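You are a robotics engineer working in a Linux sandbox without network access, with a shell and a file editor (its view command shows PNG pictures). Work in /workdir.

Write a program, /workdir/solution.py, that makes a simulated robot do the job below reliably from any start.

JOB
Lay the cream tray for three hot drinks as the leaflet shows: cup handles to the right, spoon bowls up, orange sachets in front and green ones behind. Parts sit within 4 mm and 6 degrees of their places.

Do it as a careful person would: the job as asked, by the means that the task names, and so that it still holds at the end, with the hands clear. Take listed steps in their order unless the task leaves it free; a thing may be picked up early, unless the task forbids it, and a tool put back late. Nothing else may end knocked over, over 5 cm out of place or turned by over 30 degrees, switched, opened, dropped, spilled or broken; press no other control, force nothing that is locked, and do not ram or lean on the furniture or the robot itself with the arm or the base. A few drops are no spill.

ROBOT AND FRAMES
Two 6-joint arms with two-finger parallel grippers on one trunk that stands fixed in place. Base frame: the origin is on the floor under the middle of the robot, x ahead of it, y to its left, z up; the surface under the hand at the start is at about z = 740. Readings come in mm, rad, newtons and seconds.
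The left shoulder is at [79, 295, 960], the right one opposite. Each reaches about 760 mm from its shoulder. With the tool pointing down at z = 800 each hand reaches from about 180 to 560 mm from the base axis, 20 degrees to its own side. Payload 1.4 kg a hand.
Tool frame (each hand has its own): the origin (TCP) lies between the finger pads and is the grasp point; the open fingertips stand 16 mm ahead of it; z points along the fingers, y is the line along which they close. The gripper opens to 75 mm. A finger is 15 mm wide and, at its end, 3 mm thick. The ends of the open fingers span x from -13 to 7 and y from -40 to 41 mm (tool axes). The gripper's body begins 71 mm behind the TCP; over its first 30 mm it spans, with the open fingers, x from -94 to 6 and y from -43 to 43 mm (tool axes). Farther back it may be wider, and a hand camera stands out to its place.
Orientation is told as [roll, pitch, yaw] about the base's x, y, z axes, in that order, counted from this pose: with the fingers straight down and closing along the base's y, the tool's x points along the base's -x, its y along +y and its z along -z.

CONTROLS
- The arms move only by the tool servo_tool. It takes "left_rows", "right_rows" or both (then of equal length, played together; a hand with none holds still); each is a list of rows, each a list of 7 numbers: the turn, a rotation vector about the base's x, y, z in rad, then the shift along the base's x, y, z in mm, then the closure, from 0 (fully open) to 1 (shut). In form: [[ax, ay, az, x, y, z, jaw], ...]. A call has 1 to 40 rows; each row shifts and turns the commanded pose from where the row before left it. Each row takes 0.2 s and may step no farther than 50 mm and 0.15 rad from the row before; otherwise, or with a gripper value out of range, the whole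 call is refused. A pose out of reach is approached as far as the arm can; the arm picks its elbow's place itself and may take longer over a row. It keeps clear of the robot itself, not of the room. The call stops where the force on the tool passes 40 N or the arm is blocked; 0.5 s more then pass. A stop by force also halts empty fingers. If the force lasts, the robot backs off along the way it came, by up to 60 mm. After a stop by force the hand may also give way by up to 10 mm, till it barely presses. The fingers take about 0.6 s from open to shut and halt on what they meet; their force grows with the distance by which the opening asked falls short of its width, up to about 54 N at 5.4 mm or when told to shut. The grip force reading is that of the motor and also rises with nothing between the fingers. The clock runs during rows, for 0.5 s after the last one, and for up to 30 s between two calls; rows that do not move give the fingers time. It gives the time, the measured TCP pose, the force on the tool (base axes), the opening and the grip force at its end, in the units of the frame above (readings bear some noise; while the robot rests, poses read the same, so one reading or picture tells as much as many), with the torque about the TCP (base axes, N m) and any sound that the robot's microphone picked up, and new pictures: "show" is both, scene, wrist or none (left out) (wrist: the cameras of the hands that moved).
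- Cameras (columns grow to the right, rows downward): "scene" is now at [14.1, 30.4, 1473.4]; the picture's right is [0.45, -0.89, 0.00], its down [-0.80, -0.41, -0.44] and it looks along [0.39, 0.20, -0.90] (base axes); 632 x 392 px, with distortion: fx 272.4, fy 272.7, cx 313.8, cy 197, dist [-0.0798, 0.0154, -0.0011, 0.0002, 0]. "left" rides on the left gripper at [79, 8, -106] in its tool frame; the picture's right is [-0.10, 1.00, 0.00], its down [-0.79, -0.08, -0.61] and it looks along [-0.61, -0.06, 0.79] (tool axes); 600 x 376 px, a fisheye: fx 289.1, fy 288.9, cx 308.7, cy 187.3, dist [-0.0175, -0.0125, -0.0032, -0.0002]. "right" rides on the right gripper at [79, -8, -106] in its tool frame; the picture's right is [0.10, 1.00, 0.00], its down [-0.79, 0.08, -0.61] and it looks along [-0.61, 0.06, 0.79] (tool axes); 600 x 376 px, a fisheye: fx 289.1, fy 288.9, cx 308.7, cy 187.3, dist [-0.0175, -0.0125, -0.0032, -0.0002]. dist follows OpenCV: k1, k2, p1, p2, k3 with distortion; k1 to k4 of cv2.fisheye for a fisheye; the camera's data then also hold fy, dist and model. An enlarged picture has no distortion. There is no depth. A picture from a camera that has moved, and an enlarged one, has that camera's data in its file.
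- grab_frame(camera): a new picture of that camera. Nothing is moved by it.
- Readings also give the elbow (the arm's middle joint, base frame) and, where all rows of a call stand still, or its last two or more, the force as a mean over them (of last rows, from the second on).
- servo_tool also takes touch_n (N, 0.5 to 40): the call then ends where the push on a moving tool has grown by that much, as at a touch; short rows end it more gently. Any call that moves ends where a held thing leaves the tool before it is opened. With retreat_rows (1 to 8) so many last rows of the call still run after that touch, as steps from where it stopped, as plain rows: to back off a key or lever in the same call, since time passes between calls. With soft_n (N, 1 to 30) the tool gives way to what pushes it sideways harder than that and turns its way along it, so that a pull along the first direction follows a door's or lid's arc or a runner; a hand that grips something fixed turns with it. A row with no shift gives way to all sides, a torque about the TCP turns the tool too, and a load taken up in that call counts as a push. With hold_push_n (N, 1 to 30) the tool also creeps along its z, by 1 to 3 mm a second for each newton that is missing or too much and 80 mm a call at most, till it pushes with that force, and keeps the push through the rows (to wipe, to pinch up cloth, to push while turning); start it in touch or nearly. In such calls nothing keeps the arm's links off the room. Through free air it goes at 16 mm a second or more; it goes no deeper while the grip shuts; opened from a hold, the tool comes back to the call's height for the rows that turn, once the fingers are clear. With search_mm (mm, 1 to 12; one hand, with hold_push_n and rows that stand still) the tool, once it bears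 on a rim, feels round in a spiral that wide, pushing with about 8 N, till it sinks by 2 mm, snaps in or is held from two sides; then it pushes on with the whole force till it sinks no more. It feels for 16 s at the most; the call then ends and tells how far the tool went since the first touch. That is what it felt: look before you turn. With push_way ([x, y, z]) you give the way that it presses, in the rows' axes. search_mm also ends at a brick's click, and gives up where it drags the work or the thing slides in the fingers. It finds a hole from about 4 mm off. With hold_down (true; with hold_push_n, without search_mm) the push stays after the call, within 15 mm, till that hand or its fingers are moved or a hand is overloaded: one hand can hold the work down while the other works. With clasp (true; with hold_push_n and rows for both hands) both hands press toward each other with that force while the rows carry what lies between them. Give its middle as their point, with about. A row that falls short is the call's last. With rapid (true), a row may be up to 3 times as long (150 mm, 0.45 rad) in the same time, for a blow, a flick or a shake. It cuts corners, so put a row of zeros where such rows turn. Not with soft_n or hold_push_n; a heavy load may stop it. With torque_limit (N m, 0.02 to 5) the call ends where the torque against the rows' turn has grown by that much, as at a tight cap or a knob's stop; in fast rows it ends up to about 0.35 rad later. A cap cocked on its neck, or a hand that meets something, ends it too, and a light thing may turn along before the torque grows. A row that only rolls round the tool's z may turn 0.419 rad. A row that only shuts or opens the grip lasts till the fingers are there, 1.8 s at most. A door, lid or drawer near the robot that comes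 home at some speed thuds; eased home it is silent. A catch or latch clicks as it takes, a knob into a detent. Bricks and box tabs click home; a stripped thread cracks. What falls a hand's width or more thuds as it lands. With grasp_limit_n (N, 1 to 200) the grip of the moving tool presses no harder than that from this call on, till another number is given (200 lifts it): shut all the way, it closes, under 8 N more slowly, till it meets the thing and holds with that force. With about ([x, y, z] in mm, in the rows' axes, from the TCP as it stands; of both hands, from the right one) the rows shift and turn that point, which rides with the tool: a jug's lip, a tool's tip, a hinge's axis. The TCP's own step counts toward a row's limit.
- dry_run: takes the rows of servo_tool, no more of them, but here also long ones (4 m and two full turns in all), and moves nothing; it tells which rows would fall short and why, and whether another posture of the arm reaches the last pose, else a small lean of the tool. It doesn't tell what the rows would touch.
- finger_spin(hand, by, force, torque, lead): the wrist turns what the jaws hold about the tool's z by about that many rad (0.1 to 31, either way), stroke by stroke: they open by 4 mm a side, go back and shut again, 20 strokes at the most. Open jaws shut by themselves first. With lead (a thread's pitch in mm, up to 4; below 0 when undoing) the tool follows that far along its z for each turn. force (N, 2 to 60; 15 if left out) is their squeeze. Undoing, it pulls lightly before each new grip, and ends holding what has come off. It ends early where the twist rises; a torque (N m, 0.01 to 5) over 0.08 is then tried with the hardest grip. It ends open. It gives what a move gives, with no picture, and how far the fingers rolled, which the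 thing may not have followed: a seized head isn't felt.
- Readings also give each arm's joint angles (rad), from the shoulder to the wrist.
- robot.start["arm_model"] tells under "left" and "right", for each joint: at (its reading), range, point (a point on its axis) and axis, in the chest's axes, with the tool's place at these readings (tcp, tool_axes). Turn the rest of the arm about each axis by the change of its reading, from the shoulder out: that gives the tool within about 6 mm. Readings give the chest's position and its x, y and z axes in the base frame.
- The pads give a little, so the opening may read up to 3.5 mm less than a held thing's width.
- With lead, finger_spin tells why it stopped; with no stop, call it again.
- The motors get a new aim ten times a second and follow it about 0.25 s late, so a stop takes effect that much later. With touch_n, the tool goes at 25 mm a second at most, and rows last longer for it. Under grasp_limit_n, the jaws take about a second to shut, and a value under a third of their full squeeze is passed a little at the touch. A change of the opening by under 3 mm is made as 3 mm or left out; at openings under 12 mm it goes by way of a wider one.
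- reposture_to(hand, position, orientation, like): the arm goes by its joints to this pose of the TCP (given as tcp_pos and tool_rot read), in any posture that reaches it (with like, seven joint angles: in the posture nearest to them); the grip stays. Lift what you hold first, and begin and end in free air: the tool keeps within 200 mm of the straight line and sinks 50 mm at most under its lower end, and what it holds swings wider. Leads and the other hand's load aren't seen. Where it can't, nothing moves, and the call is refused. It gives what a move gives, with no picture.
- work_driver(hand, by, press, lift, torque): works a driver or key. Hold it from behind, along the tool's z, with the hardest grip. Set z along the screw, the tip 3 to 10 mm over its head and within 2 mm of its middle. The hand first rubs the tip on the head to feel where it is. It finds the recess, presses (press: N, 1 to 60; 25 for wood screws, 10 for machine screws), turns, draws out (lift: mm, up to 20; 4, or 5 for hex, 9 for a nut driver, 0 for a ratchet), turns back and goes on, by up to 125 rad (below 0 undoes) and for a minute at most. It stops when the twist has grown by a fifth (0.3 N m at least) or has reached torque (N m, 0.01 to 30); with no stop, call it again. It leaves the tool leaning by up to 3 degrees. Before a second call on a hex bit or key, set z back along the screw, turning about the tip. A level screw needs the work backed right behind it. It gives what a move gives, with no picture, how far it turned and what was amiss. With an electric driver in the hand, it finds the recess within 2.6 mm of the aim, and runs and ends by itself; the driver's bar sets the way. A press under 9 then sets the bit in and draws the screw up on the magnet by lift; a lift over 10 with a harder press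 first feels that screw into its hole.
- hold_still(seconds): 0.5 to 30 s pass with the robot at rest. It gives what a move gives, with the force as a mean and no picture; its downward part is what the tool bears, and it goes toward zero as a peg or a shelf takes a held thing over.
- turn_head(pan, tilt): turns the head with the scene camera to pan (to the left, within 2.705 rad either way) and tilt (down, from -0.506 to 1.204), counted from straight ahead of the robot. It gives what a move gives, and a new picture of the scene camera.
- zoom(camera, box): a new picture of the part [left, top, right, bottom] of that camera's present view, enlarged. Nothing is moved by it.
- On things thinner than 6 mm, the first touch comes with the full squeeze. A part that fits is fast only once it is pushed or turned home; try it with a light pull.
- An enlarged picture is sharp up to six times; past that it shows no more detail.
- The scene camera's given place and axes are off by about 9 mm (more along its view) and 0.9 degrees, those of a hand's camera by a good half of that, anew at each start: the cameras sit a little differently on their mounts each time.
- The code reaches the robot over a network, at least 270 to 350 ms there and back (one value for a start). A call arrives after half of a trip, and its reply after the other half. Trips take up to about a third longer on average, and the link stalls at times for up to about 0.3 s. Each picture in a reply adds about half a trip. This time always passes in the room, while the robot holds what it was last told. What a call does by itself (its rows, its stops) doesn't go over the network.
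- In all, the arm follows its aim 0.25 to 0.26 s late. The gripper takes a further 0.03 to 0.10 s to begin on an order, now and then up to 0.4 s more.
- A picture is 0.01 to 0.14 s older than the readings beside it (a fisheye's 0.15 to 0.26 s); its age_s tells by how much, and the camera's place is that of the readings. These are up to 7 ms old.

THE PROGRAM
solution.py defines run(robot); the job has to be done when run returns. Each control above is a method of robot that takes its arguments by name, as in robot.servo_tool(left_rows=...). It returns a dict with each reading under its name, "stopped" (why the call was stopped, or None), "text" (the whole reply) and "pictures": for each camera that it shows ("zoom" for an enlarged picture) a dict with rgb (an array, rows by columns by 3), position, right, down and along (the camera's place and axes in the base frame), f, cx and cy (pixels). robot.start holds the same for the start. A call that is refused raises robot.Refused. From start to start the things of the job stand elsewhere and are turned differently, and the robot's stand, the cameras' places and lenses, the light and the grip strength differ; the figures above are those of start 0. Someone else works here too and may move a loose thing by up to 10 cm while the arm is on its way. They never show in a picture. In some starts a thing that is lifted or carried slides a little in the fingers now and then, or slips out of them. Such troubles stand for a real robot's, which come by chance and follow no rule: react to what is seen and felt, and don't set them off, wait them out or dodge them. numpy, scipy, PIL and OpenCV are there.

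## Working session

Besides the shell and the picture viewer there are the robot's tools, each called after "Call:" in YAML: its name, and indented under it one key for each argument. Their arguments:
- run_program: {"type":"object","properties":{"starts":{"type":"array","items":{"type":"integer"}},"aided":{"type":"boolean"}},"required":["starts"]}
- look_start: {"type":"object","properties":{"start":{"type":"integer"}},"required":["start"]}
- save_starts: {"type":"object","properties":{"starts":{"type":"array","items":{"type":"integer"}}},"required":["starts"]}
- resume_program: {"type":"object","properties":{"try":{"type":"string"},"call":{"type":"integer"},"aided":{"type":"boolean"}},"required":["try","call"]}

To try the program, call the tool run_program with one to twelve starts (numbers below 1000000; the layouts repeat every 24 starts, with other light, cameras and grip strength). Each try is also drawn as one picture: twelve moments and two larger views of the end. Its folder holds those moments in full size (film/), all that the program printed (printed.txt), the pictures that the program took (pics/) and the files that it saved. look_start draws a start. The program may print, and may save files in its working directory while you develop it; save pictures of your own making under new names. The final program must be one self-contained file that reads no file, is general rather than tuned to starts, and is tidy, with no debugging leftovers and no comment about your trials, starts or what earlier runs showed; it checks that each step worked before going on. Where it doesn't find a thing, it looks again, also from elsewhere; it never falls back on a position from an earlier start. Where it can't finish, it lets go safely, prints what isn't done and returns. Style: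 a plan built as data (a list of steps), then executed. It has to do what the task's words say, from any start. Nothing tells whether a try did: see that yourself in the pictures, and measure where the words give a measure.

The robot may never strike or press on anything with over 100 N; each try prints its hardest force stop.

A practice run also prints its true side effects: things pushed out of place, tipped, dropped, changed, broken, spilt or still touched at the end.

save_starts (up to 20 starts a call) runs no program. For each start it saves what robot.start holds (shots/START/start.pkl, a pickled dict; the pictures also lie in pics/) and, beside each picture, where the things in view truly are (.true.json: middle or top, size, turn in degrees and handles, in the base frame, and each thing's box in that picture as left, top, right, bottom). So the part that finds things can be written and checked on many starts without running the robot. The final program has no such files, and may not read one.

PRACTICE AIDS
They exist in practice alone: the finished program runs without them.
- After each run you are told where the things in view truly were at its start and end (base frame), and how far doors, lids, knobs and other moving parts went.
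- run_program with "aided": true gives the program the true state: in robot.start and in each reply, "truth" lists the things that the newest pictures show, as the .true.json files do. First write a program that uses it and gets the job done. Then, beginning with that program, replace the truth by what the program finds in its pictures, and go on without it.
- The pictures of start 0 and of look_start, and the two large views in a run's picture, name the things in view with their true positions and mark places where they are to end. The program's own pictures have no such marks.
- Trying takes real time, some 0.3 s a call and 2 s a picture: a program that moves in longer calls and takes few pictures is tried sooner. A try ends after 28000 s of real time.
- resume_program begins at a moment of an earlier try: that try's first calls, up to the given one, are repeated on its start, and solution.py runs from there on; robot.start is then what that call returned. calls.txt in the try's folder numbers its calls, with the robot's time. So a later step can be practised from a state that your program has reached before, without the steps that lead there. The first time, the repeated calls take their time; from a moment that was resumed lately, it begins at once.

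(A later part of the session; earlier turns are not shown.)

```bash
cd /workdir; cat src/d_shapes.py
```

```text
# ------------------------------------------------------------------ shapes
# Each shape has its origin under the middle of its foot, with z up.

TABLE, MAT = 740.0, 749.0
FINGERTIP = 15.5


@dataclass(eq=False)
class Solid:
    """A box, or a cylinder about its z axis."""
    frame: np.ndarray
    half: np.ndarray
    round: bool = False

    def moved(self, T):
        return Solid(T @ self.frame, self.half, self.round)

    def distance(self, points):
        p = np.abs(apply(inverse(self.frame), points))
        d = p - self.half
        if self.round:
            d = np.stack([np.hypot(p[..., 0], p[..., 1]) - self.half[0], d[..., 2]], -1)
        return np.linalg.norm(np.maximum(d, 0), axis=-1) + np.minimum(d.max(-1), 0)

    def hides(self, points, eye, margin=0.0):
        local, half = inverse(self.frame), self.half + margin
        p = apply(local, points)
        d = apply(local, eye) - p + 1e-7
        near, far = np.sort([(-half - p) / d, (half - p) / d], axis=0)
        near, far = near.max(-1), far.min(-1)
        if self.round:
            length = (d[:, :2] ** 2).sum(1)
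            middle = -(p * d)[:, :2].sum(1) / length
            chord = np.sqrt(np.maximum(middle ** 2 - ((p[:, :2] ** 2).sum(1) - half[0] ** 2) / length, 0))
            near, far = np.maximum(near, middle - chord), np.minimum(far, middle + chord)
        return (far > near) & (far > 0) & (near < 1)

    def skin(self):
        """Points all over the surface."""
        axes = [np.linspace(-h, h, int(h / 7) + 2) for h in self.half]
        if self.round:
            points = np.vstack([circle(self.half[0], z, int(self.half[0] / 2) + 6)[0] for z in axes[2]])
        else:
            points = np.array(list(product(*axes)))
        return apply(self.frame, points)


def block(x, y, half_x, half_y, bottom, top):
    return Solid(shift(x, y, (bottom + top) / 2), np.array([half_x, half_y, (top - bottom) / 2]))


def drum(radius, bottom, top, x=0.0, y=0.0):
    return Solid(shift(x, y, (bottom + top) / 2), np.array([radius, radius, (top - bottom) / 2]), True)


def facing(eye, at, normal):
    """Cosine between a surface's normal and the way to the eye."""
    return (unit(eye - at) * normal).sum(-1)


def circle(radius, z, count):
    """Points, tangents and radial directions of a level circle."""
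    a = np.linspace(0, 2 * np.pi, count, endpoint=False)
    radial = np.c_[np.cos(a), np.sin(a), np.zeros(count)]
    return radius * radial + z * Z, radial[:, [1, 0, 2]] * [-1, 1, 0], radial


def ring(radius, z, way, kind, weight=1.0, count=40):
    at, along, radial = circle(radius, z, count)
    return Edges.of(at, along, way * radial, kind, weight)


def segment(a, b, out, kind, weight=1.0, count=8):
    a, b = np.asarray(a, float), np.asarray(b, float)
    return Edges.of(a + ((np.arange(count) + 0.5) / count)[:, None] * (b - a), unit(b - a), out, kind, weight)


def rectangle(centre, half, z):
    """The four sides of a level rectangle: both ends, the outward direction and the half length."""
    for out, along, a, b in ((X, Y, *half), (-X, Y, *half), (Y, X, *half[::-1]), (-Y, X, *half[::-1])):
        middle = np.array([*centre, z]) + out * a
        yield middle - along * b, middle + along * b, out, b


def turned_outline(profile, eye, kind, count=48):
    """The silhouette of a convex turned body, whose profile (radius, z) runs from bottom to top."""
    profile = np.array(profile, float)
    slopes = [(0, -1)] + [unit([dz, -dr]) for dr, dz in np.diff(profile, axis=0)] + [(0, 1)]
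    parts = []
    for (radius, z), below, above in zip(profile, slopes, slopes[1:]):
        at, along, radial = circle(radius, z, count)
        first, second = (n[0] * radial + n[1] * Z for n in (below, above))
        parts.append(Edges.of(at, along, unit(first + second), kind)[facing(eye, at, first) * facing(eye, at, second) < 0])
    for (r0, z0), (r1, z1) in zip(profile, profile[1:]):
        cosine = (r0 + (r1 - r0) / (z1 - z0) * (eye[2] - z0)) / max(norm(eye[:2]), 1e-6)
        for way in (1, -1) if abs(cosine) < 1 else ():
            angle = np.arctan2(eye[1], eye[0]) + way * np.arccos(cosine)
            out = np.array([np.cos(angle), np.sin(angle), 0])
            steps = int((z1 - z0) / 5 * np.sqrt(1 - unit(eye - z0 * Z)[2] ** 2)) + 1
            parts.append(segment(r0 * out + z0 * Z, r1 * out + z1 * Z, out, kind, 1, steps))
    return Edges.join(parts)


def hull_outline(points, eye, kind, spacing):
    """The silhouette of the convex hull of these points."""
    sight = unit(points.mean(0) - eye)
    plane = np.linalg.svd(sight[None])[2][1:]
    flat = (points - eye) @ plane.T / ((points - eye) @ sight)[:, None] * norm(points.mean(0) - eye)
    order = cv2.convexHull(flat.astype(np.float32), returnPoints=False).ravel()
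    order = np.r_[order, order[0]]
    marks = np.r_[0, np.cumsum(np.linalg.norm(np.diff(flat[order], axis=0), axis=1))]
    s = np.linspace(0, marks[-1], int(marks[-1] / spacing) + 4, endpoint=False)
    at, before, after = (np.array([np.interp(s + d, marks[:-1], c, period=marks[-1]) for c in points[order[:-1]].T]).T
                         for d in (0, -0.5, 0.5))
    out = unit(np.cross(after - before, sight))
    return Edges.of(at, unit(after - before), out * np.sign((out * (at - points.mean(0))).sum(1, keepdims=True)), kind)


def near_side(edges, eye):
    return edges[facing(eye, edges.at, unit(edges.at * [1, 1, 0])) > 0.1]


def from_above(edges, eye):
    """The edges of a mouth tell nothing to an eye that sees it edge on."""
    return edges[facing(eye, edges.at, Z) > 0.2]


def band_outline(inner, outer, bottom, top, eye, kind, count=32):
    """The outer and inner silhouettes of a low ring."""
    parts = []
    for radius, way in ((outer, 1), (inner, -1)):
        at, along, radial = circle(radius, bottom, count)
        away = facing(eye, at, way * radial) < 0
        parts.append(Edges.of(at + np.outer(away, Z) * (top - bottom), along, way * radial, kind, np.where(away, 1, .5)))
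    return Edges.join(parts)


def block_outline(half, bottom, top, eye, kind):
    """The top edges of a block, and the lower and upright ones of its silhouette."""
    parts = []
    for a, b, out, length in rectangle((0, 0), half, top):
        parts.append(segment(a, b, out, kind, 1, int(length / 5)))
        if facing(eye, a, out) > 0.1:
            parts.append(segment(a + (bottom - top) * Z, b + (bottom - top) * Z, out, kind, 0.3, int(length / 10)))
    for sx, sy in product((1, -1), repeat=2):
        corner = np.array([sx * half[0], sy * half[1], 0])
        if facing(eye, corner, sx * X) * facing(eye, corner, sy * Y) < 0:
            parts.append(segment(corner, corner + top * Z, unit([sx, sy, 0]), kind, 1, 5))
    return Edges.join(parts)


def slot_places(x, y):
    """The six slots of a sachet rack, from the front to the back, left before right."""
    return [(x + 27.0 * row, y + 35.0 * column) for row in (-1, 0, 1) for column in (1, -1)]


def slot_edges(x, y, half, z, kind):
    return Edges.join([segment(a, b, -out, kind, 1, 7 if length > 20 else 2) for centre in slot_places(x, y)
                       for a, b, out, length in rectangle(centre, half, z)])


def pinch(azimuth, lean):
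    """A tool that closes level. Its camera looks toward the azimuth, and its fingers lean that way."""
    return turn(Z, azimuth) @ turn(Y, -lean) @ DOWN


def tip_at(point, tool):
    """The tool, so turned, with the middle between its fingertips at the point."""
    return pose(point) @ tool @ shift(z=-FINGERTIP)


def rim_grasps(inner, outer, height, depth, flare, leans):
    """Grasps with one finger on each side of a round wall, which flares outward by so many degrees."""
    corners = np.array([(-46, 0, -31), (-15, 0, 3), (-5.5, 0, FINGERTIP), (6.5, 0, FINGERTIP), (6.5, 0, -31)])
    finger, grasps = np.vstack([np.linspace(a, b, 50) for a, b in zip(corners, corners[1:])]), []
    for way, lean in product((90, -90), leans):
        outline = apply(pinch(0, lean), finger)
        lowest = outline[:, 2].min()
        deep = next(d for d in np.arange(depth, 0, -0.5) if np.ptp(outline[outline[:, 2] < lowest + d, 0]) < 28)
        chord = outline[outline[:, 2] < lowest + deep, 0]
        radius = (outer + np.sqrt(inner ** 2 - np.ptp(chord) ** 2 / 4)) / 2
        wall = shift(radius, 0, height) @ turn(Y, flare) @ turn(Z, way)
        grasps.append(wall @ shift(-(chord.min() + chord.max()) / 2, 0, -deep - lowest) @ pinch(0, lean))
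    return grasps


def all_round(grasps):
    return [turn(Z, azimuth) @ grasp for grasp in grasps for azimuth in range(0, 360, 15)]


def low_grasps(heights, tilts, reach):
    """Grasps from above on a thing that lies with its -x side up; the fingertips pass its axis by `reach`."""
    return [shift(z=height) @ turn(Y, -90) @ turn(Z, way) @ tip_at((0, 0, 6 * abs(np.sin(tilt * DEG)) - reach), pinch(0, tilt * s))
            for height, tilt, (way, s) in product(heights, tilts, ((0, 1), (180, -1)))]


def on_its_side(height, middle, step, tilt=90):
    """Poses of a fallen thing, every so many degrees round, with its middle at this height."""
    return [upright(0, 0, height, heading) @ turn(Y, tilt) @ shift(z=-middle) for heading in range(0, 360, step)]


@dataclass
class Clasp:
    """How the fingers meet a thing, at one grasp or at many. The directions are in tool axes."""
    width: np.ndarray       # of the thing between them
    gap: np.ndarray         # how far they open
    way_in: np.ndarray      # the side from which they come
    way_out: np.ndarray     # and that to which they leave


@dataclass
class Style:
    """A way of lifting a thing: how far it leans toward the robot at these heights, to spare the arm's reach."""
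    heights: tuple = (0,)
    leans: tuple = (0,)
    cost: float = 0.0

    def lean(self, height=0.0):
        return np.interp(height, self.heights, self.leans)


class Shape:
    solids = []
    grasps = []             # tool poses in its frame
    low_grasps = []         # further ones for when it has fallen over
    width, breadth = 0.0, 0.0                   # where it is mostly gripped, and right across
    slack, squeeze = 0.0, 0.0                   # how much wider the fingers open; with how many newtons they hold
    depth = 0.0             # how far the fingers go along it
    lift = 35.0             # how far it has to be lifted to be clear of all that stands round it
    wall = 0.0              # how far a thing that stands in it has to be lifted at least
    rise = 0.0              # how far the hand goes up as it lets go, to keep its lower finger clear
    styles = [Style()]      # the ways of lifting it
    slant = 0.0             # how far its foot is set forward for each degree that it leans in its place
    play = (1.0, 0.5, 1.2, 0.8, 1.2, 1.0)       # how far it may shift and turn in the fingers, in tool axes
    period = 0.0            # the turn after which it looks the same again; 0 if it is round
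    rests = [[shift(z=-3)], [shift(z=-5) @ turn(axis, 15) for axis in (X, -X, Y, -Y)]]    # looked for in these, in turn
    falls = []              # and in these if it may have fallen over
    samples = 50            # how many edge points that takes
    tips = True             # whether it is small enough to stand tilted on the mat's edge
    flat = False            # whether it is thin: it lies flat between the fingers, and may lean where it stands
    slim = False            # whether it is long and light: it goes into a narrow hole, and may pass from hand to hand
    adjustable = False      # whether it can be set right where it stands, without being lifted
    twists = (0,)           # the angles by which the closing fingers can turn it where it stands
    drift = (0.4, 0.4, 0.3, 0.2, 0.2, 0.8)      # how far a fitted pose is still doubted at the next look
    settling = (2, 2, 0.3, 0.7, 0.7, 8)         # how far it may have moved in its place
    wobbles = []            # the turns there, if any, that a fit would not find by itself

    def __init__(self):
        self.skin = np.vstack([solid.skin() for solid in self.solids])
        self.middle = (self.skin.min(0) + self.skin.max(0)) / 2 * Z
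        self.grasps, self.low_grasps = (np.reshape(grasps, (-1, 4, 4)) for grasps in (self.grasps, self.low_grasps))
        self.radius = np.linalg.norm(self.skin - self.middle, axis=1).max()

    def body(self, eye, colour):
        raise NotImplementedError

    def across(self, grasps):
        """Which of these grasps span its whole breadth."""
        return np.zeros(grasps.shape[:-2], bool)

    def pinches(self, grasps):
        """At which of these grasps the shutting fingers bring it into line with themselves."""
        return self.flat & ~self.across(grasps)

    def clasp(self, grasps):
        """The fingers come and go along its axis, as far as that lies in their plane, or else lengthwise."""
        across = self.across(grasps)
        width = np.where(across, self.breadth, self.width)
        way = np.where((across | self.slim)[..., None], -Z, unit(grasps[..., 2, :3] * [1, 0, 1]))
        return Clasp(width, np.minimum(width + self.slack, FULL_OPENING), way, way)

    def awkwardness(self, grasps):
        """The cost of these grasps as such."""
        return 3.0 * self.across(grasps)

    def turnable(self, grasps):
        """Which of these grasps can twist it."""
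        return np.zeros(len(grasps), bool)

    def marks(self, eye, colour):
        """The edges that tell the turn of a round body."""
        return None

    def edges(self, eye, colour):
        return Edges.join([part for part in (self.body(eye, colour), self.marks(eye, colour)) if part is not None])


class Furniture(Shape):
    """The large things that stand level and are not carried."""
    rests = [[turn(Z, yaw) for yaw in yaws] for yaws in ((-5, 0, 5), (-20, -15, -10, 10, 15, 20))]
    period, tips, drift = 180.0, False, (0.5, 0.5, 0.2, 0.05, 0.05, 0.3)


class Tray(Furniture):
    FLOOR = 4.6
    SAUCER_RINGS = {"red": (-61.7, 128.0), "green": (-61.7, 0.0), "blue": (-61.7, -128.0)}
    HOLDER_RING = (72.3, 148.7)
    JAR_RINGS = {"white": (75.3, -92.15), "yellow": (75.3, -158.15)}
    RINGS = ([(*at, 32.5, 35.5, 2.1) for at in SAUCER_RINGS.values()] + [(*HOLDER_RING, 37.6, 40.2, 6.2)]
             + [(*at, 28.6, 31.4, 6.1) for at in JAR_RINGS.values()])
    RACK, RACK_HALF, RACK_TOP = (72.3, 21.0), (43.8, 71.9), 38.0
    rests, samples = [[turn(Z, yaw) for yaw in yaws] for yaws in ((-3, 0, 3), (-12, -9, -6, 6, 9, 12))], 90

    def __init__(self):
        self.rack = block(*self.RACK, *self.RACK_HALF, 0, self.RACK_TOP)
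        self.solids = ([self.rack, block(0, 0, 129.6, 199.8, -5, self.FLOOR - 1)]
                       + [block(127.1 * s, 0, 2.5, 199.8, 0, 19.7) for s in (1, -1)]
                       + [block(0, 197.3 * s, 129.6, 2.5, 0, 19.7) for s in (1, -1)]
                       + [drum(outer, 0, self.FLOOR + height, x, y) for x, y, _, outer, height in self.RINGS])
        super().__init__()

    def body(self, eye, colour):
        parts = [slot_edges(*self.RACK, (7.55, 32.5), self.RACK_TOP, BRIGHT)]
        for x, y, inner, outer, height in self.RINGS:
            parts.append(band_outline(inner, outer, self.FLOOR, self.FLOOR + height, eye - [x, y, 0], DARK).moved(shift(x, y)))
        for a, b, out, _ in rectangle(self.RACK, self.RACK_HALF, self.RACK_TOP):
            front = facing(eye, a, out) > 0
            drop = (self.FLOOR - self.RACK_TOP) * Z * front
            parts.append(segment(a + drop, b + drop, out, DARK, .5 if front else 1, 16))
        for a, b, out, _ in rectangle((0, 0), (127.6, 197.8), 17.7):
            rim = segment(0.93 * a + 0.07 * b, 0.07 * a + 0.93 * b, out, BRIGHT, 0.7, 30)
            bulge = unit(np.cross(rim.along, eye - rim.at))
            rim.at = rim.at + 2.0 * bulge * np.sign(bulge @ out)[:, None]
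            parts.append(rim[facing(eye, rim.at, out) < 0.05])
        edges = Edges.join(parts)
        return edges[~self.rack.hides(edges.at, eye, -0.5)]


class SachetBox(Furniture):
    FLOOR, TOP = 4.0, 37.8
    solids = [block(0, 0, 44.1, 71.8, 0, TOP)]

    def body(self, eye, colour):
        return Edges.join([block_outline((44.1, 71.8), 1.8, self.TOP, eye, colour),
                           slot_edges(0, 0, (7.94, 32.65), self.TOP, ANY)])


class FullSachetBox(SachetBox):
    """The box as it looks with all six sachets in it."""
    samples = 90

    def body(self, eye, colour):
        places = [shift(x, y, self.FLOOR) for x, y in slot_places(0, 0)]
        edges = Edges.join([super().body(eye, colour)]
                           + [SACHET.body(apply(inverse(T), eye), ANY).moved(T) for T in places])
        blocks = self.solids + [SACHET.solids[0].moved(T) for T in places]
        return edges[~np.any([solid.hides(edges.at + 6 * unit(eye - edges.at), eye) for solid in blocks], axis=0)]


class SpoonStand(Furniture):
    FLOOR, TOP, HOLES = 4.0, 45.5, (-42.0, 0.0, 42.0)
    solids = [block(0, 0, 60.2, 16.9, 0, TOP)]

    def body(self, eye, colour):
        return Edges.join([block_outline((60.2, 16.9), 0.5, self.TOP, eye, ANY)]
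                          + [ring(5.55, self.TOP, 1, DARK, 1, 10).moved(shift(x)) for x in self.HOLES])


class Leaflet(Furniture):
    SHEET = turn(Y, 28)
    solids = [block(12, 0, 16, 213, 0, 300).moved(SHEET), block(85, 0, 70, 213, 0, 100)]
    rests = [[upright(0, 0, TABLE - MAT, yaw) for yaw in range(-21, 22, 3)]]

    def body(self, eye, colour):
        sides = [segment(a, b, out, BRIGHT if out[0] else ANY, 1, 20)
                 for a, b, out, _ in rectangle((148.5, 0), (148.5, 210), 0)]
        return Edges.join(sides).moved(self.SHEET @ turn(Y, -90))


class Sachet(Shape):
    HEIGHT = 82.0
    solids = [block(0, 0, 3.5, 30, 0, HEIGHT)]
    grasps = [turn(Z, way) @ shift(offset, 0, height) @ pinch(0, lean) for way in (90, -90)
              for lean in range(-60, 71, 5) for offset, height in ((0, 69), (-11, 70), (11, 70), (-18, 72))]
    low_grasps = low_grasps((30, 41, 52), range(-30, 31, 15), -0.5)
    rests, falls = [], on_its_side(8, 41, 8)
    width, breadth, slack, squeeze, depth, lift = 7.0, 59.0, 10.0, 10.0, 30.0, 92.0
    styles = [Style((54, 84), (0, 12)), Style((0, 30, 92), (0, 10, 14), 2), Style((0, 30, 92), (2.5, 12, 17), 4)]
    play, drift = (1.5, 0.2, 1.5, 0.3, 2.0, 0.4), (0.4, 0.4, 0.1, 0.2, 0.4, 0.4)
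    period, flat, adjustable, slant = 180.0, True, True, -0.4
    settling, wobbles = (2, 2, 0.3, 0.7, 2, 3), [turn(Y, 4), turn(Y, -4)]

    def across(self, grasps):
        return np.abs(grasps[..., 1, 1]) > 0.6

    def awkwardness(self, grasps):
        return np.where(self.across(grasps), 3, (grasps[..., 1, 3] / 14) ** 2)

    def body(self, eye, colour):
        face, openness = np.sign(eye[0]) * 3.0, abs(unit(eye - 49 * Z)[0])
        parts = [segment((0, -28, 82.5), (0, 28, 82.5), Z, colour, 1, 14), segment((0, -28, 0), (0, 28, 0), -Z, ANY, 0.5, 10)]
        z = np.arange(2.0, 82.0, 4.0)
        for s in (1, -1):
            at = np.c_[0 * z, s * (27.8 + 2.2 * (z / 41 - 1) ** 2), z]
            parts.append(Edges.of(at, Z, s * Y, np.where(z > 49, colour, ANY), np.where(z > 49, 1, 0.5)))
        parts += [segment((face, -16, 49.3), (face, 16, 49.3), -Z, colour, 0.5, 8),
                  ring(9.5, 0, 1, colour, 0.5, 12).moved(shift(face, 0, 36.3) @ turn(Y, 90))]
        return Edges.join(parts)[:None if openness > 0.25 else 0]       # edge on, its bulge hides its seams


class Spoon(Shape):
    """The hollow of its bowl faces along -x."""
    HEIGHT = 122.0
    BOWL = np.vstack([(x, 0, 104.6) + circle(size, 0, 40)[0][:, [2, 0, 1]] * (0, 11.5, 17.5)
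                      for x, size in ((-2.5, 1), (-2.2, 1), (-0.67, 0.85), (0.54, 0.7), (1.7, 0.5), (2.5, 0.25))])
    HANDLE = np.array([(x, s * y, z) for x, s in product((-1.6, 1.6), (1, -1))
                       for y, z in ((2.0, 0), (4.0, 2), (4.8, 6), (4.5, 40), (2.7, 89))])
    solids = [block(0, 0, 2, 5, 0, 88), block(0, 0, 3, 11.5, 88, HEIGHT)]
    low_grasps = low_grasps((25, 37, 49, 61, 72), range(-30, 31, 15), -1.0)
    rests, falls = [], on_its_side(7, 61, 6)
    width, breadth, slack, squeeze, depth, lift = 5.0, 22.5, 11.0, 15.0, 22.0, 52.0
    styles = [Style((54, 84), (0, 7)), Style((0, 22, 50, 82), (0, 3, 7, 11), 2),
              Style((0, 22, 50, 82), (1.1, 4.5, 8.5, 13), 5), Style((0, 22, 50, 82), (2.5, 6, 10, 15), 8)]
    play, drift = (1.5, 0.5, 1.5, 1.0, 3.0, 2.0), (0.4, 0.4, 0.1, 0.6, 0.6, 1.0)
    period, flat, slim, adjustable, slant, twists = 360.0, True, True, True, 0.2, (0, 15, -15, 30, -30)
    settling = (1.5, 1.5, 0.3, 2, 2, 4)
    LEANS = [turn(axis, 3.5) for axis in (0 * X, X, -X, Y, -Y)] + [shift(-lean / 4) @ turn(Y, lean) for lean in (6, -6, 10, -10)]
    wobbles = [lean @ turn(Z, twist) for twist, lean in product((0, 11, -11), LEANS)][1:]

    def __init__(self):
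        def grasps(ways, heights, leans):
            return [turn(Z, way) @ tip_at((8 * np.sin(lean * DEG), 0, height - 8 * np.cos(lean * DEG)), pinch(0, lean))
                    for way, height, lean in product(ways, heights, leans)]
        hand = hand_spheres(3.2, 0)
        on_handle = grasps((90, -90, 0, 180), (58, 66, 74), (-105, -90, -75, -60, -50, -40, 75, 90, 105))
        on_edges = [shift(-1.5) @ grasp @ shift(-2.5) for grasp in grasps((0, 180), [107], range(-30, 46, 5))]
        self.grasps = grasps((90, -90), [106], range(-90, 91, 10)) + on_edges + [
            grasp for grasp in on_handle if (cdist(self.BOWL, apply(grasp, hand[:, :3])) - hand[:, 3]).min() > 3]
        super().__init__()

    def across(self, grasps):
        return (np.abs(grasps[..., 1, 1]) > 0.6) & (grasps[..., 2, 3] > 95)

    def turnable(self, grasps):
        return (np.abs(grasps[:, 0, 1]) > 0.9) & (grasps[:, 2, 3] < 88)

    def body(self, eye, colour):
        bowl, handle = hull_outline(self.BOWL, eye, ANY, 1.8), hull_outline(self.HANDLE, eye, ANY, 4.0)
        behind_bowl = block(0, 0, 2.3, 9, 89, 120).hides(handle.at, eye)
        return Edges.join([bowl[bowl.at[:, 2] > 89], handle[(handle.at[:, 2] < 87) & ~behind_bowl]])


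class Can(Shape):
    """A straight vessel. It is taken by its rim, or by its sides when it has fallen over."""

    def across(self, grasps):
        return np.abs((grasps[..., :3, 1] * grasps[..., :3, 3]).sum(-1)) < 12


class Holder(Can):
    FLOOR, HEIGHT, TUBE_TOP = 3.0, 72.0, 55.8
    TUBES = [turn(Z, azimuth) @ shift(19.0) for azimuth in (0, -120, 120)]
    solids = [drum(36, 0, HEIGHT)]
    grasps = all_round(rim_grasps(32.8, 36, HEIGHT, 12, 0, range(-40, 71, 10)))
    low_grasps, falls = low_grasps((36, 46), range(20, 61, 10), 9), on_its_side(33, 36, 15)
    width, breadth, slack, squeeze, depth, wall = 5.5, 71.0, 12.5, 25.0, 13.0, 82.0
    period, drift, wobbles = 120.0, (0.4, 0.4, 0.3, 0.2, 0.2, 2.0), [turn(Z, 8), turn(Z, -8)]

    def body(self, eye, colour):
        outer, inner = turned_outline([(36, 68), (36, 72)], eye, DARK), band_outline(32.8, 36, 68, 72, eye, ANY, 48)[48:]
        return Edges.join([near_side(ring(35.2, 1, 1, colour), eye), turned_outline([(35.3, 1), (35.3, 10)], eye, colour, 0),
                           turned_outline([(35.0, 10), (35.0, 66)], eye, colour, 0), outer[outer.at[:, 2] > 71],
                           from_above(inner, eye)])

    def marks(self, eye, colour):
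        parts = []
        for tube in self.TUBES:
            near = apply(inverse(tube), eye)
            parts += [part.moved(tube) for part in (
                ring(9.4, self.TUBE_TOP, 1, ANY, 1, 28), near_side(ring(8.4, self.TUBE_TOP, -1, BRIGHT, 1, 28), near),
                turned_outline([(9.4, 30), (9.4, self.TUBE_TOP)], near, DARK, 0))]
        edges = Edges.join(parts)
        mouth = edges.at + (eye - edges.at) * (self.HEIGHT - edges.at[:, 2:]) / (eye[2] - edges.at[:, 2:])
        behind = [drum(9.0, 0, self.TUBE_TOP - 0.5).moved(tube).hides(edges.at, eye) for tube in self.TUBES]
        return edges[(np.hypot(mouth[:, 0], mouth[:, 1]) < 32) & ~np.any(behind, axis=0) & (eye[2] > self.HEIGHT)]


class FullHolder(Holder):
    """With spoons in it there is no room at its rim: the fingers come from the side and span it."""
    grasps = all_round([shift(z=69) @ pinch(0, lean) @ shift(3) for lean in range(0, 51, 10)])
    breadth, squeeze, depth = 72.0, 15.0, 34.0
    play, adjustable = (1.0, 1.0, 1.0, 1.0, 1.0, 1.0), True

    def clasp(self, grasps):
        up = unit(grasps[..., 2, :3] * [1, 0, 1])
        return replace(super().clasp(grasps), way_in=unit(np.cross(up, Y) + 0.35 * up), way_out=up)


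class Jar(Can):
    HEIGHT = 50.5
    solids = [drum(27.15, 0, HEIGHT)]
    grasps = all_round(rim_grasps(23.4, 27.15, HEIGHT, 13, 0, range(-50, 61, 10)))
    low_grasps, falls = low_grasps((22, 32), range(20, 61, 10), 8), on_its_side(24, 25, 15)
    width, breadth, slack, squeeze, depth = 6.0, 54.3, 12.0, 30.0, 14.0

    def body(self, eye, colour):
        mouth = Edges.join([near_side(ring(27.0, self.HEIGHT, 1, BRIGHT), eye), ring(23.4, self.HEIGHT, -1, BRIGHT)])
        return Edges.join([turned_outline([(26.8, 1), (27.0, self.HEIGHT)], eye, colour), from_above(mouth, eye)])


class Lid(Shape):
    SEAT, HEIGHT = 6.7, 31.0
    solids = [drum(28.5, 0, 14), drum(8, 14, HEIGHT)]
    grasps = all_round([tip_at((5 * np.sin(lean * DEG), 0, 17 + 5 * abs(np.sin(lean * DEG))), pinch(0, lean))
                        for lean in range(-20, 41, 10)])
    width, slack, squeeze, depth = 16.0, 16.0, 15.0, 15.0

    def body(self, eye, colour):
        disc = ring(27.2, 9.8, 1, colour, 1, 48)
        disc.kind = np.where(facing(eye, disc.at, disc.out) > 0.3, BRIGHT, colour)
        return Edges.join([disc[~self.solids[1].hides(disc.at, eye, 1)], ring(6, 31, 1, ANY, 0.3, 12),
                           turned_outline([(8, 17), (8, 28)], eye, ANY, 0)])


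class Saucer(Shape):
    WELL, HEIGHT = 4.7, 20.4
    solids = [drum(54.6, 12, HEIGHT), drum(45, 0, 12)]
    grasps = all_round([shift(54.6, 0, 19.4) @ turn(Y, 55) @ turn(Z, way) @ tip_at((-2.5 + 0.17 * lean, 0, -14 + 0.08 * lean), pinch(0, lean))
                        for way in (90, -90) for lean in (0, 12, 24)])
    width, slack, squeeze, depth, rise = 3.0, 9.5, 30.0, 14.0, 5.0

    def body(self, eye, colour):
        return turned_outline([(30, 1), (54.6, 18.9), (54.6, self.HEIGHT)], eye, colour, 72)


class Cup(Shape):
    HEIGHT = 52.7
    PROFILE = [(19.5, 0), (25, 8), (29.6, 15), (32.5, 25), (34.6, 38), (36.08, HEIGHT)]
    HANDLE = np.array([(36, 0, 44), (42, 0, 45.2), (48, 0, 45), (52.5, 0, 42.7), (55, 0, 39), (55.3, 0, 34.5), (54, 0, 30),
                       (47, 0, 25.5), (40, 0, 22.3), (34, 0, 19.8)], float)
    solids = [drum(36.1, 20, HEIGHT), drum(32, 0, 20), block(46, 0, 13, 3.5, 18, 49)]
    grasps = [grasp for grasp in all_round(rim_grasps(32.6, 36.1, HEIGHT, 17, 5, range(-10, 51, 10))) if grasp[0, 3] < 18]
    falls = on_its_side(32, 26, 15, 80)
    width, slack, squeeze, depth = 5.5, 14.5, 30.0, 18.0
    period, wobbles = 360.0, [turn(Z, 8), turn(Z, -8)]

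    def body(self, eye, colour):
        mouth = ring(32.56, self.HEIGHT, -1, colour, 1, 48)
        return Edges.join([turned_outline(self.PROFILE, eye, colour), from_above(mouth, eye)])

    def marks(self, eye, colour):
        at = np.vstack([self.HANDLE[:-1] + share * np.diff(self.HANDLE, axis=0) for share in (0.25, 0.75)])
        along = unit(np.vstack([np.diff(self.HANDLE, axis=0)] * 2))
        out = unit(np.cross(along, eye - at))
        edges = Edges.join([Edges.of(at + 3.5 * way * out, along, way * out, ANY) for way in (1, -1)])
        return edges[~drum(36.5, 15, self.HEIGHT).hides(edges.at, eye)]


class Fingers(Shape):
    """The outline of both fingers as the hand's camera sees it, in the tool frame."""

    def __init__(self, width):
        self.width = width

    def body(self, eye, colour):
        parts = []
        for s in (1, -1):
            def edge(a, b, out, count):
                return segment(*([x, s * (self.width / 2 + y), z] for x, y, z in (a, b)), out, DARK, 1, count)
            parts += [edge((6, 2.96, 13), (6, 7.5, -12.4), s * Y, 14), edge((6, 7.5, -12.4), (6, 23.4, -50.6), s * Y, 20),
                      edge((6, 23.4, -53), (6, 23.4, -63), s * Y, 5), edge((6, .8, 14.3), (6, 2, 14.3), Z, 3)]
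            if self.width > 35:
                parts += [edge((5, .23, 15), (-5, .23, 15), -s * Y, 5), edge((-6, .23, 14), (-15, -.1, 3), -s * Y, 6),
                          edge((-15, -.1, 3), (-46, 2, -31), -s * Y, 14)]
        return Edges.join(parts)


TRAY, BOX, FULL_BOX, STAND, LEAFLET = Tray(), SachetBox(), FullSachetBox(), SpoonStand(), Leaflet()
SACHET, SPOON, HOLDER, JAR, LID, SAUCER, CUP = Sachet(), Spoon(), Holder(), Jar(), Lid(), Saucer(), Cup()
FULL_HOLDER = FullHolder()
```

```bash
cd /workdir; cat src/a_geom.py src/b_arm.py
```

```text
from collections import Counter
from contextlib import suppress
from dataclasses import dataclass, replace
from functools import cache
from heapq import heappop, heappush
from itertools import product

import cv2
import numpy as np
from scipy.linalg import block_diag
from scipy.ndimage import gaussian_filter1d, maximum_filter
from scipy.spatial.distance import cdist
from scipy.spatial.transform import Rotation
from scipy.stats import siegelslopes

# ------------------------------------------------------------------ geometry
# Poses are 4 x 4 matrices, lengths are in mm.

X, Y, Z = np.eye(3)
DEG = np.pi / 180


def unit(v):
    v = np.asarray(v, float)
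    return v / np.maximum(np.linalg.norm(v, axis=-1, keepdims=True), 1e-9)


def pose(position=(0, 0, 0), rotation=None):
    T = np.zeros(np.shape(position)[:-1] + (4, 4)) + np.eye(4)
    T[..., :3, 3] = position
    if rotation is not None:
        T[..., :3, :3] = rotation
    return T


def rotvec_matrix(v):
    return cv2.Rodrigues(np.asarray(v, float))[0]


def rotvec(R):
    return Rotation.from_matrix(R[:3, :3]).as_rotvec()


def shift(x=0.0, y=0.0, z=0.0):
    return pose((x, y, z))


def turn(axis, degrees):
    return pose(rotation=rotvec_matrix(axis * degrees * DEG))


def inverse(T):
    return pose(-T[:3, :3].T @ T[:3, 3], T[:3, :3].T)


def apply(T, points):
    points = np.asarray(points, float)
    return points @ np.swapaxes(T[..., :3, :3], -1, -2) + (T[..., None, :3, 3] if points.ndim > 1 else T[..., :3, 3])


def nudged(T, delta):
    """T shifted by delta[:3] (mm) and turned about its own origin by delta[3:] (degrees), in outer axes."""
    return pose(T[:3, 3] + delta[:3], rotvec_matrix(np.asarray(delta[3:]) * DEG) @ T[:3, :3])


def difference(A, B):
    """The delta for which nudged(B, delta) is A."""
    return np.r_[A[:3, 3] - B[:3, 3], rotvec(A[:3, :3] @ B[:3, :3].T) / DEG]


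def yaw_of(T):
    return np.arctan2(T[1, 0] - T[0, 1], T[0, 0] + T[1, 1]) / DEG


def tilt_of(T):
    return np.arccos(np.clip(T[2, 2], -1, 1)) / DEG


def wrap(degrees, period=360.0):
    return (degrees + period / 2) % period - period / 2


def upright(x, y, z, yaw=0.0):
    return shift(x, y, z) @ turn(Z, yaw)


def norm(v):
    return float(np.linalg.norm(v))

def note(*words):
    pass

def record(*things):
    pass


# ------------------------------------------------------------------ arm kinematics

DOWN = pose(rotation=np.diag([-1.0, 1.0, -1.0]))
# The joints' ranges for commands, and the narrower ones for plans.
# The elbow is kept bent: near its straight pose, friction reads as a large force.
RANGES = np.array([[-2.5, 2.5], [-1.5, 2.04], [0.48, 3.03], [-1.525, 1.525], [0.2, 2.94], [-2.045, 2.045]])
LIMITS = RANGES + np.outer([0.1, 0.05, 0.08, 0.025, 0.1, 0.035], [1, -1])
UPPER_ARM, FOREARM, FOREARM_BEND, WRIST_LINK = 264.0, np.hypot(60, 245), np.arctan2(60, 245), 74.0
WRIST_IN_TOOL = np.array([-44.0, 0.0, -166.3])

LINK_MASSES = ((1, (80, 0, 1090), 1.2), (2, (50, 0, 1350), 1.0), (3, (0, 0, 1520), 0.45), (4, (20, -10, 1543), 0.4),
               (5, (25, -80, 1543), 0.7))
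ARM_SPHERES = {0: [(70, 0, 930, 55)],
               1: [(80, 0, z, 48) for z in range(970, 1230, 42)],
               2: [(x, y, z, 36) for x, z in ((80, 1224), (45, 1228), (12, 1240), (20, 1278)) for y in (-26, 26)]
               + [(20, 0, z, 40) for z in range(1315, 1480, 38)],
               3: [(-5, 0, 1505, 38), (-42, 0, 1543, 42)],
               4: [(20, 0, 1543, 38)]}
FINGER_PROFILE = ((14, -6, 3), (9, -10, 4), (3, -15, 5.2), (-4, -21, 6.2), (-12, -29, 7.6), (-21, -37, 11), (-31, -46, 15),
                  (-42, -62, 20), (-56, -92, 23.5))     # at each z: the x of its back, and its thickness


def hand_spheres(width, side):
    """Spheres (x, y, z, radius) that fill the gripper and its camera, in the tool frame, for one opening or many."""
    fingers = [(x, s * thickness / 2, z, thickness / 2) for z, back, thickness in FINGER_PROFILE for s in (1, -1)
               for x in np.linspace(back + thickness / 2, 6.3 - thickness / 2,
                                    int(np.ceil((6.3 - back) / max(5, thickness))) + (z < -25))]
    body = [(x, y, -76, 15) for x in np.linspace(-82, -7, 5) for y in np.linspace(-29, 29, 4)]
    body += [(-44, 0, z, 31) for z in (-103, -130)] + [(-82, 0, -98, 16)]
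    body += [(x, 0, -119, 11) for x in range(-5, 70, 16)] + [(83, 8 * side, -119, 24)]
    sides = np.r_[np.sign(fingers)[:, 1], np.zeros(len(body))]
    return np.array(fingers + body) + np.multiply.outer(width, np.outer(sides / 2, [0, 1, 0, 0]))


def moved_spheres(T, spheres):
    centres = apply(T, spheres[..., :3])
    return np.concatenate([centres, np.broadcast_to(spheres[..., 3:], centres[..., :1].shape)], -1)


class Chain:
    """Forward and closed-form inverse kinematics of one arm; side is 1 for the left one, -1 for the right."""

    def __init__(self, side):
        self.side = side
        self.points = np.array([[60, 0, 919], [80, 0, 960], [80, 0, 1224], [20, 0, 1469], [20, 0, 1543],
                                [20, 0, 1543]]) + 300.0 * side * Y
        self.axes = np.array([-side * Z, Y, Y, Y, -side * X, Y])
        self.generators = [np.cross(np.eye(3), axis) for axis in self.axes]
        self.rest = pose((64, 133.7 * side, 1543), np.array([X, -side * Z, side * Y]))

    def links(self, q):
        """The motion of each link from its place at zero angles, for angles (..., 6)."""
        T, moves = np.eye(4), []
        for i, (point, K) in enumerate(zip(self.points, self.generators)):
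            angle = np.asarray(q)[..., i, None, None]
            R = np.eye(3) + np.sin(angle) * K + (1 - np.cos(angle)) * (K @ K)
            T = T @ pose(point - R @ point, R)
            moves.append(T)
        return moves

    def tool(self, q):
        return self.links(q)[-1] @ self.rest

    def spheres(self, q):
        """Spheres (x, y, z, radius) that fill the arm up to the wrist."""
        moves = self.links(q)
        return np.concatenate([moved_spheres(moves[link], np.array(balls, float) + [0, 300 * self.side, 0, 0])
                               for link, balls in ARM_SPHERES.items()], -2)

    def weight_torques(self, q):
        moves, torques = self.links(q), np.zeros(np.shape(q))
        for link, centre, mass in LINK_MASSES:
            at = apply(moves[link], np.multiply(centre, [1, self.side, 1]) + 300 * self.side * Y)
            for j in range(1, link + 1):
                lever, axis = (at - apply(moves[j], self.points[j])) / 1000, moves[j][..., :3, :3] @ self.axes[j]
                torques[..., j] += 9.81 * mass * (axis[..., 1] * lever[..., 0] - axis[..., 0] * lever[..., 1])
        return torques

    def joints(self, T):
        """Joint angles for tool poses (..., 4, 4); for one out of reach, those that come nearest."""
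        R, s = T[..., :3, :3], self.side
        wrist = T[..., :3, 3] + R @ WRIST_IN_TOOL - [60, 300 * s, 960]
        heading = np.arctan2(wrist[..., 1], wrist[..., 0])
        out = np.stack([np.cos(heading), np.sin(heading), 0 * heading], -1)
        across = np.cross(Z, out)
        z = R[..., 2]
        z_out = (z * out).sum(-1)
        pitch = np.arctan2(z_out, z[..., 2]) % (2 * np.pi)
        yaw = np.arctan2(np.hypot(z_out, z[..., 2]), -s * (z * across).sum(-1))
        r = (wrist * out).sum(-1) - 20 - WRIST_LINK * np.sin(pitch)
        h = wrist[..., 2] - WRIST_LINK * np.cos(pitch)
        span = np.hypot(r, h)
        cosine = (span ** 2 - UPPER_ARM ** 2 - FOREARM ** 2) / (2 * UPPER_ARM * FOREARM)
        bend = np.arccos(np.clip(cosine, -1, np.cos(RANGES[2, 0] - FOREARM_BEND)))
        shoulder = np.arctan2(r, h) - np.arctan2(FOREARM * np.sin(bend), UPPER_ARM + FOREARM * np.cos(bend))
        elbow = bend + FOREARM_BEND
        x0 = np.cos(pitch)[..., None] * out - np.sin(pitch)[..., None] * Z
        roll = -s * np.arctan2((R[..., 0] * np.cross(z, x0)).sum(-1), (R[..., 0] * x0).sum(-1))
        return np.stack([-s * heading, shoulder, elbow, pitch - shoulder - elbow, yaw, roll], -1)


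# The readings come from the motors. What lies between them and the true hand is estimated from the hand camera:
# joint offsets, place of the arm's base, camera mount, sag under weight, backlash, and a rest that fades with motion.
OFFSET, BASE, MOUNT, SAG, BACKLASH, REST = (slice(6 * i, 6 * i + 6) for i in range(6))
ERROR_MEAN = np.r_[np.zeros(18), 0, 0.02, 0.09, 0.35, 0.3, 0, -.09, -.05, 0, -.05, -.11, -.12, np.zeros(6)]
REST_SPREAD = np.array([0.7, 0.7, 0.6, 0.12, 0.12, 0.14])
ERROR_SPREAD = np.r_[1.0, 1.2, 1.2, 2.5, 2.0, 2.5, 12, 12, 5, 0.6, 0.7, 0.8, 5, 5, 5, 0.2, 0.15, 0.2,
                     1e-3, 0.05, 0.08, 0.25, 0.4, 0.1, np.full(6, 0.04), REST_SPREAD]
FULL_OPENING = 75.0
PARKED = {"left": np.array([-1.7, .25, 1.55, 1.34, 1.57, 0]), "right": np.array([-1.2, .25, 1.55, 1.34, 1.57, 0])}


class Trouble(Exception):
    """Something did not go as planned."""


class NoWay(Trouble):
    """An arm cannot get to where it should."""


class Arm:
    """One arm: its readings, the estimate of where its hand truly is, and its motions."""

    def __init__(self, robot, name):
        self.robot, self.name = robot, name
        self.side = 1 if name == "left" else -1
        self.chain = Chain(self.side)
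        s = self.side
        self.drawn_mount = pose((79.5, 8 * s, -106), Rotation.from_matrix(
            np.array([[-.098 * s, .995, 0], [-.788, -.078 * s, -.611], [-.608, -.06 * s, .792]]).T).as_matrix())
        self.errors, self.covariance = ERROR_MEAN.copy(), np.diag(ERROR_SPREAD ** 2)
        self.q, self.play = None, np.zeros(6)
        self.held = self.held_width = self.grip = self.first_grip = self.clasp = None
        self.read(robot.start)
        self.command = self.reading.copy()
        self.closure = float(np.clip(1 - self.width / FULL_OPENING, 0, 1))

    def read(self, reply):
        name = self.name
        rotation = Rotation.from_euler("xyz", reply[name + "_tool_rot"]).as_matrix()
        self.reading = pose(reply[name + "_tcp_pos"], rotation) @ DOWN
        self.width = float(reply[name + "_grip_width"])
        self.force = np.array(reply[name + "_wrist_force"], float)
        q = np.delete(np.array(reply[name + "_joint angles"], float), 2)
        if self.q is not None:
            self.play = np.clip(self.play + (q - self.q) / 0.004, -1, 1)
            keep = np.ones(len(self.errors))
            keep[REST] = np.exp(-norm(q - self.q) / 0.6)
            self.errors *= keep
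            self.covariance *= np.outer(keep, keep)
            self.covariance[REST, REST] += np.diag((1 - keep[REST] ** 2) * REST_SPREAD ** 2)
        self.q = q
        self.update()

    def update(self):
        self.tool = self.true_pose(self.errors, self.chain.weight_torques(self.q))
        if self.held:
            self.held.pose = self.tool @ self.grip

    def base(self, errors):
        foot = shift(60, 300 * self.side, 960)
        return nudged(foot, errors[BASE]) @ inverse(foot)

    def bending(self, errors, torques):
        return DEG * (errors[OFFSET] + errors[SAG] * torques + errors[BACKLASH] * self.play)

    def true_pose(self, errors, torques):
        T = self.base(errors) @ self.chain.tool(self.q + self.bending(errors, torques))
        return nudged(T @ inverse(self.chain.tool(self.q)) @ self.reading, errors[REST])

    def angles(self, T):
        """The angles that the motors read when the tool truly is at these poses."""
        q = self.chain.joints(inverse(self.base(self.errors)) @ T)
        return q - self.bending(self.errors, self.chain.weight_torques(q))

    def tool_at(self, q):
        return self.base(self.errors) @ self.chain.tool(q + self.bending(self.errors, self.chain.weight_torques(q)))

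    @property
    def mount(self):
        return nudged(self.drawn_mount, self.errors[MOUNT])

    @property
    def parked(self):
        return norm(self.q - PARKED[self.name]) < 0.2

    def spheres(self, tool=None):
        """Spheres that fill the arm and the hand as they stand."""
        tool = self.tool if tool is None else tool
        return np.vstack([self.chain.spheres(self.chain.joints(tool)),
                          moved_spheres(tool, hand_spheres(self.width, self.side))])

    def as_read(self, target):
        """The pose that the motors read when the tool truly is at the target."""
        return self.chain.tool(self.angles(nudged(target, -self.errors[REST])))

    def camera_belief(self):
        """The camera's estimated pose, and how it depends on the error parameters."""
        torques = self.chain.weight_torques(self.q)

        def camera(e):
            return self.true_pose(e, torques) @ nudged(self.drawn_mount, e[MOUNT])
        C = camera(self.errors)
        steps = 0.01 * np.eye(len(self.errors))
        return C, np.array([difference(camera(self.errors + d), C) / 0.01 for d in steps]).T

    def learn(self, jacobian, mean, covariance):
        """Take in what a fit found about a quantity that depends on the error parameters as the jacobian tells."""
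        before = jacobian @ self.covariance @ jacobian.T
        gain = self.covariance @ jacobian.T @ np.linalg.inv(before)
        self.errors = self.errors + gain @ mean
        self.covariance = self.covariance - gain @ (before - covariance) @ gain.T
        self.update()

    def check_grip(self):
        """Fingers that have shut farther than the held thing allows have lost it."""
        if self.held and self.closure == 1 and self.width < self.held_width - max(1.7, self.held_width / 6):
            thing, self.held = self.held, None
            thing.lose()
            self.command = self.reading.copy()
            raise Trouble(f"the {thing.name} slipped from the {self.name} hand")

    def play_rows(self, commands, rest=1, **options):
        """Lead the commanded pose through these poses, one row each."""
        commands = list(commands)
        commands += [commands[-1] if commands else self.command] * rest
        for first in range(0, len(commands), 40):
            rows = []
            for T in commands[first:first + 40]:
                d = difference(T, self.command)
                rows.append([float(v) for v in (*d[3:] * DEG, *d[:3], self.closure)])
                self.command = T
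            reply = self.robot.servo_tool(**{self.name + "_rows": rows}, **options)
            self.read(reply)
            self.check_grip()
            short = [v for k, v in reply.items() if k.startswith(self.name + " hand") and isinstance(v, str)]
            if reply["stopped"] or short:
                self.command = self.reading.copy()
                raise Trouble(f"the {self.name} arm stopped: {reply['stopped'] or short[0]}")
        return reply

    def follow(self, poses, pace, rest=1, **options):
        """Lead the commanded pose along these poses at up to pace mm a row, easing in and out."""
        postures = np.clip(self.chain.joints(np.array([self.command, *poses])), *RANGES.T)
        poses = [self.command, *self.chain.tool(postures[1:])]
        gaps = [difference(b, a) for a, b in zip(poses, poses[1:])]
        turns = np.abs(np.diff(postures, axis=0)).max(1)
        lengths = [max(norm(d[:3]), 6 * norm(d[3:]), 200 * a, 1e-6) for d, a in zip(gaps, turns)]
        marks, speeds = np.r_[0, np.cumsum(lengths)], np.zeros(0)
        while speeds.sum() * pace < marks[-1]:
            rising = np.arange(len(speeds) + 1) + 1
            speeds = np.minimum(1, np.minimum(rising, rising[::-1]) / 3)
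        commands = []
        for s in np.cumsum(speeds) / speeds.sum() * marks[-1]:
            i = min(np.searchsorted(marks, s) - 1, len(gaps) - 1)
            commands.append(nudged(poses[i], gaps[i] * (s - marks[i]) / lengths[i]))
        self.play_rows(commands, rest, **options)

    def swing(self, postures):
        """Go through these angles of the motors, all joints together."""
        postures = [self.chain.joints(self.command), *postures]
        postures = np.vstack([np.linspace(a, b, 13)[1:] for a, b in zip(postures, postures[1:])])
        self.follow(self.chain.tool(postures), 24.0 if self.held else 36.0)

    def miss(self, target, point=(0, 0, 0)):
        """What this point of the tool still lacks of its place when the tool is at the target."""
        return difference(target @ shift(*point), self.tool @ shift(*point))

    def step(self, target, pace=10.0):
        """The soft joints trail their command: move and turn it on by what the tool still lacks of the target."""
        self.follow([nudged(self.command, difference(self.as_read(target), self.as_read(self.tool)))], pace)

    def creep(self, target, start, end, stride, point=(0, 0, 0), gain=(0.6, 0.6, 0.6)):
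        """Follow target(s) from start to end in short steps, each of which makes up for part of the point's miss.

        The turn is left alone: the wrist's joints stick and slip when they are told to make small moves.
        """
        marks = np.linspace(start, end, max(int(np.ceil(abs(end - start) / stride)), 1) + 1)
        for a, b in zip(marks, marks[1:]):
            move = difference(target(b), target(a)) + np.r_[gain * self.miss(target(a), point)[:3], 0, 0, 0]
            self.follow([nudged(self.command, move)], max(6.0, stride))

    def settle(self, target, point=(0, 0, 0), within=0.7):
        for _ in range(4):
            if norm(self.miss(target, point)[:3] * [1, 1, 0.5]) > within:
                self.creep(lambda _: target, 0, 0, 1, point)

    def open_to(self, width, rise=0.0):
        self.closure = float(np.clip(1 - width / FULL_OPENING, 0, 1))
        if abs(self.width - width) > 2:
            self.play_rows([self.command, shift(z=rise) @ self.command], 1)

    def squeeze(self, newtons):
        self.closure = 1.0
        self.play_rows([], 5, grasp_limit_n=newtons)
```

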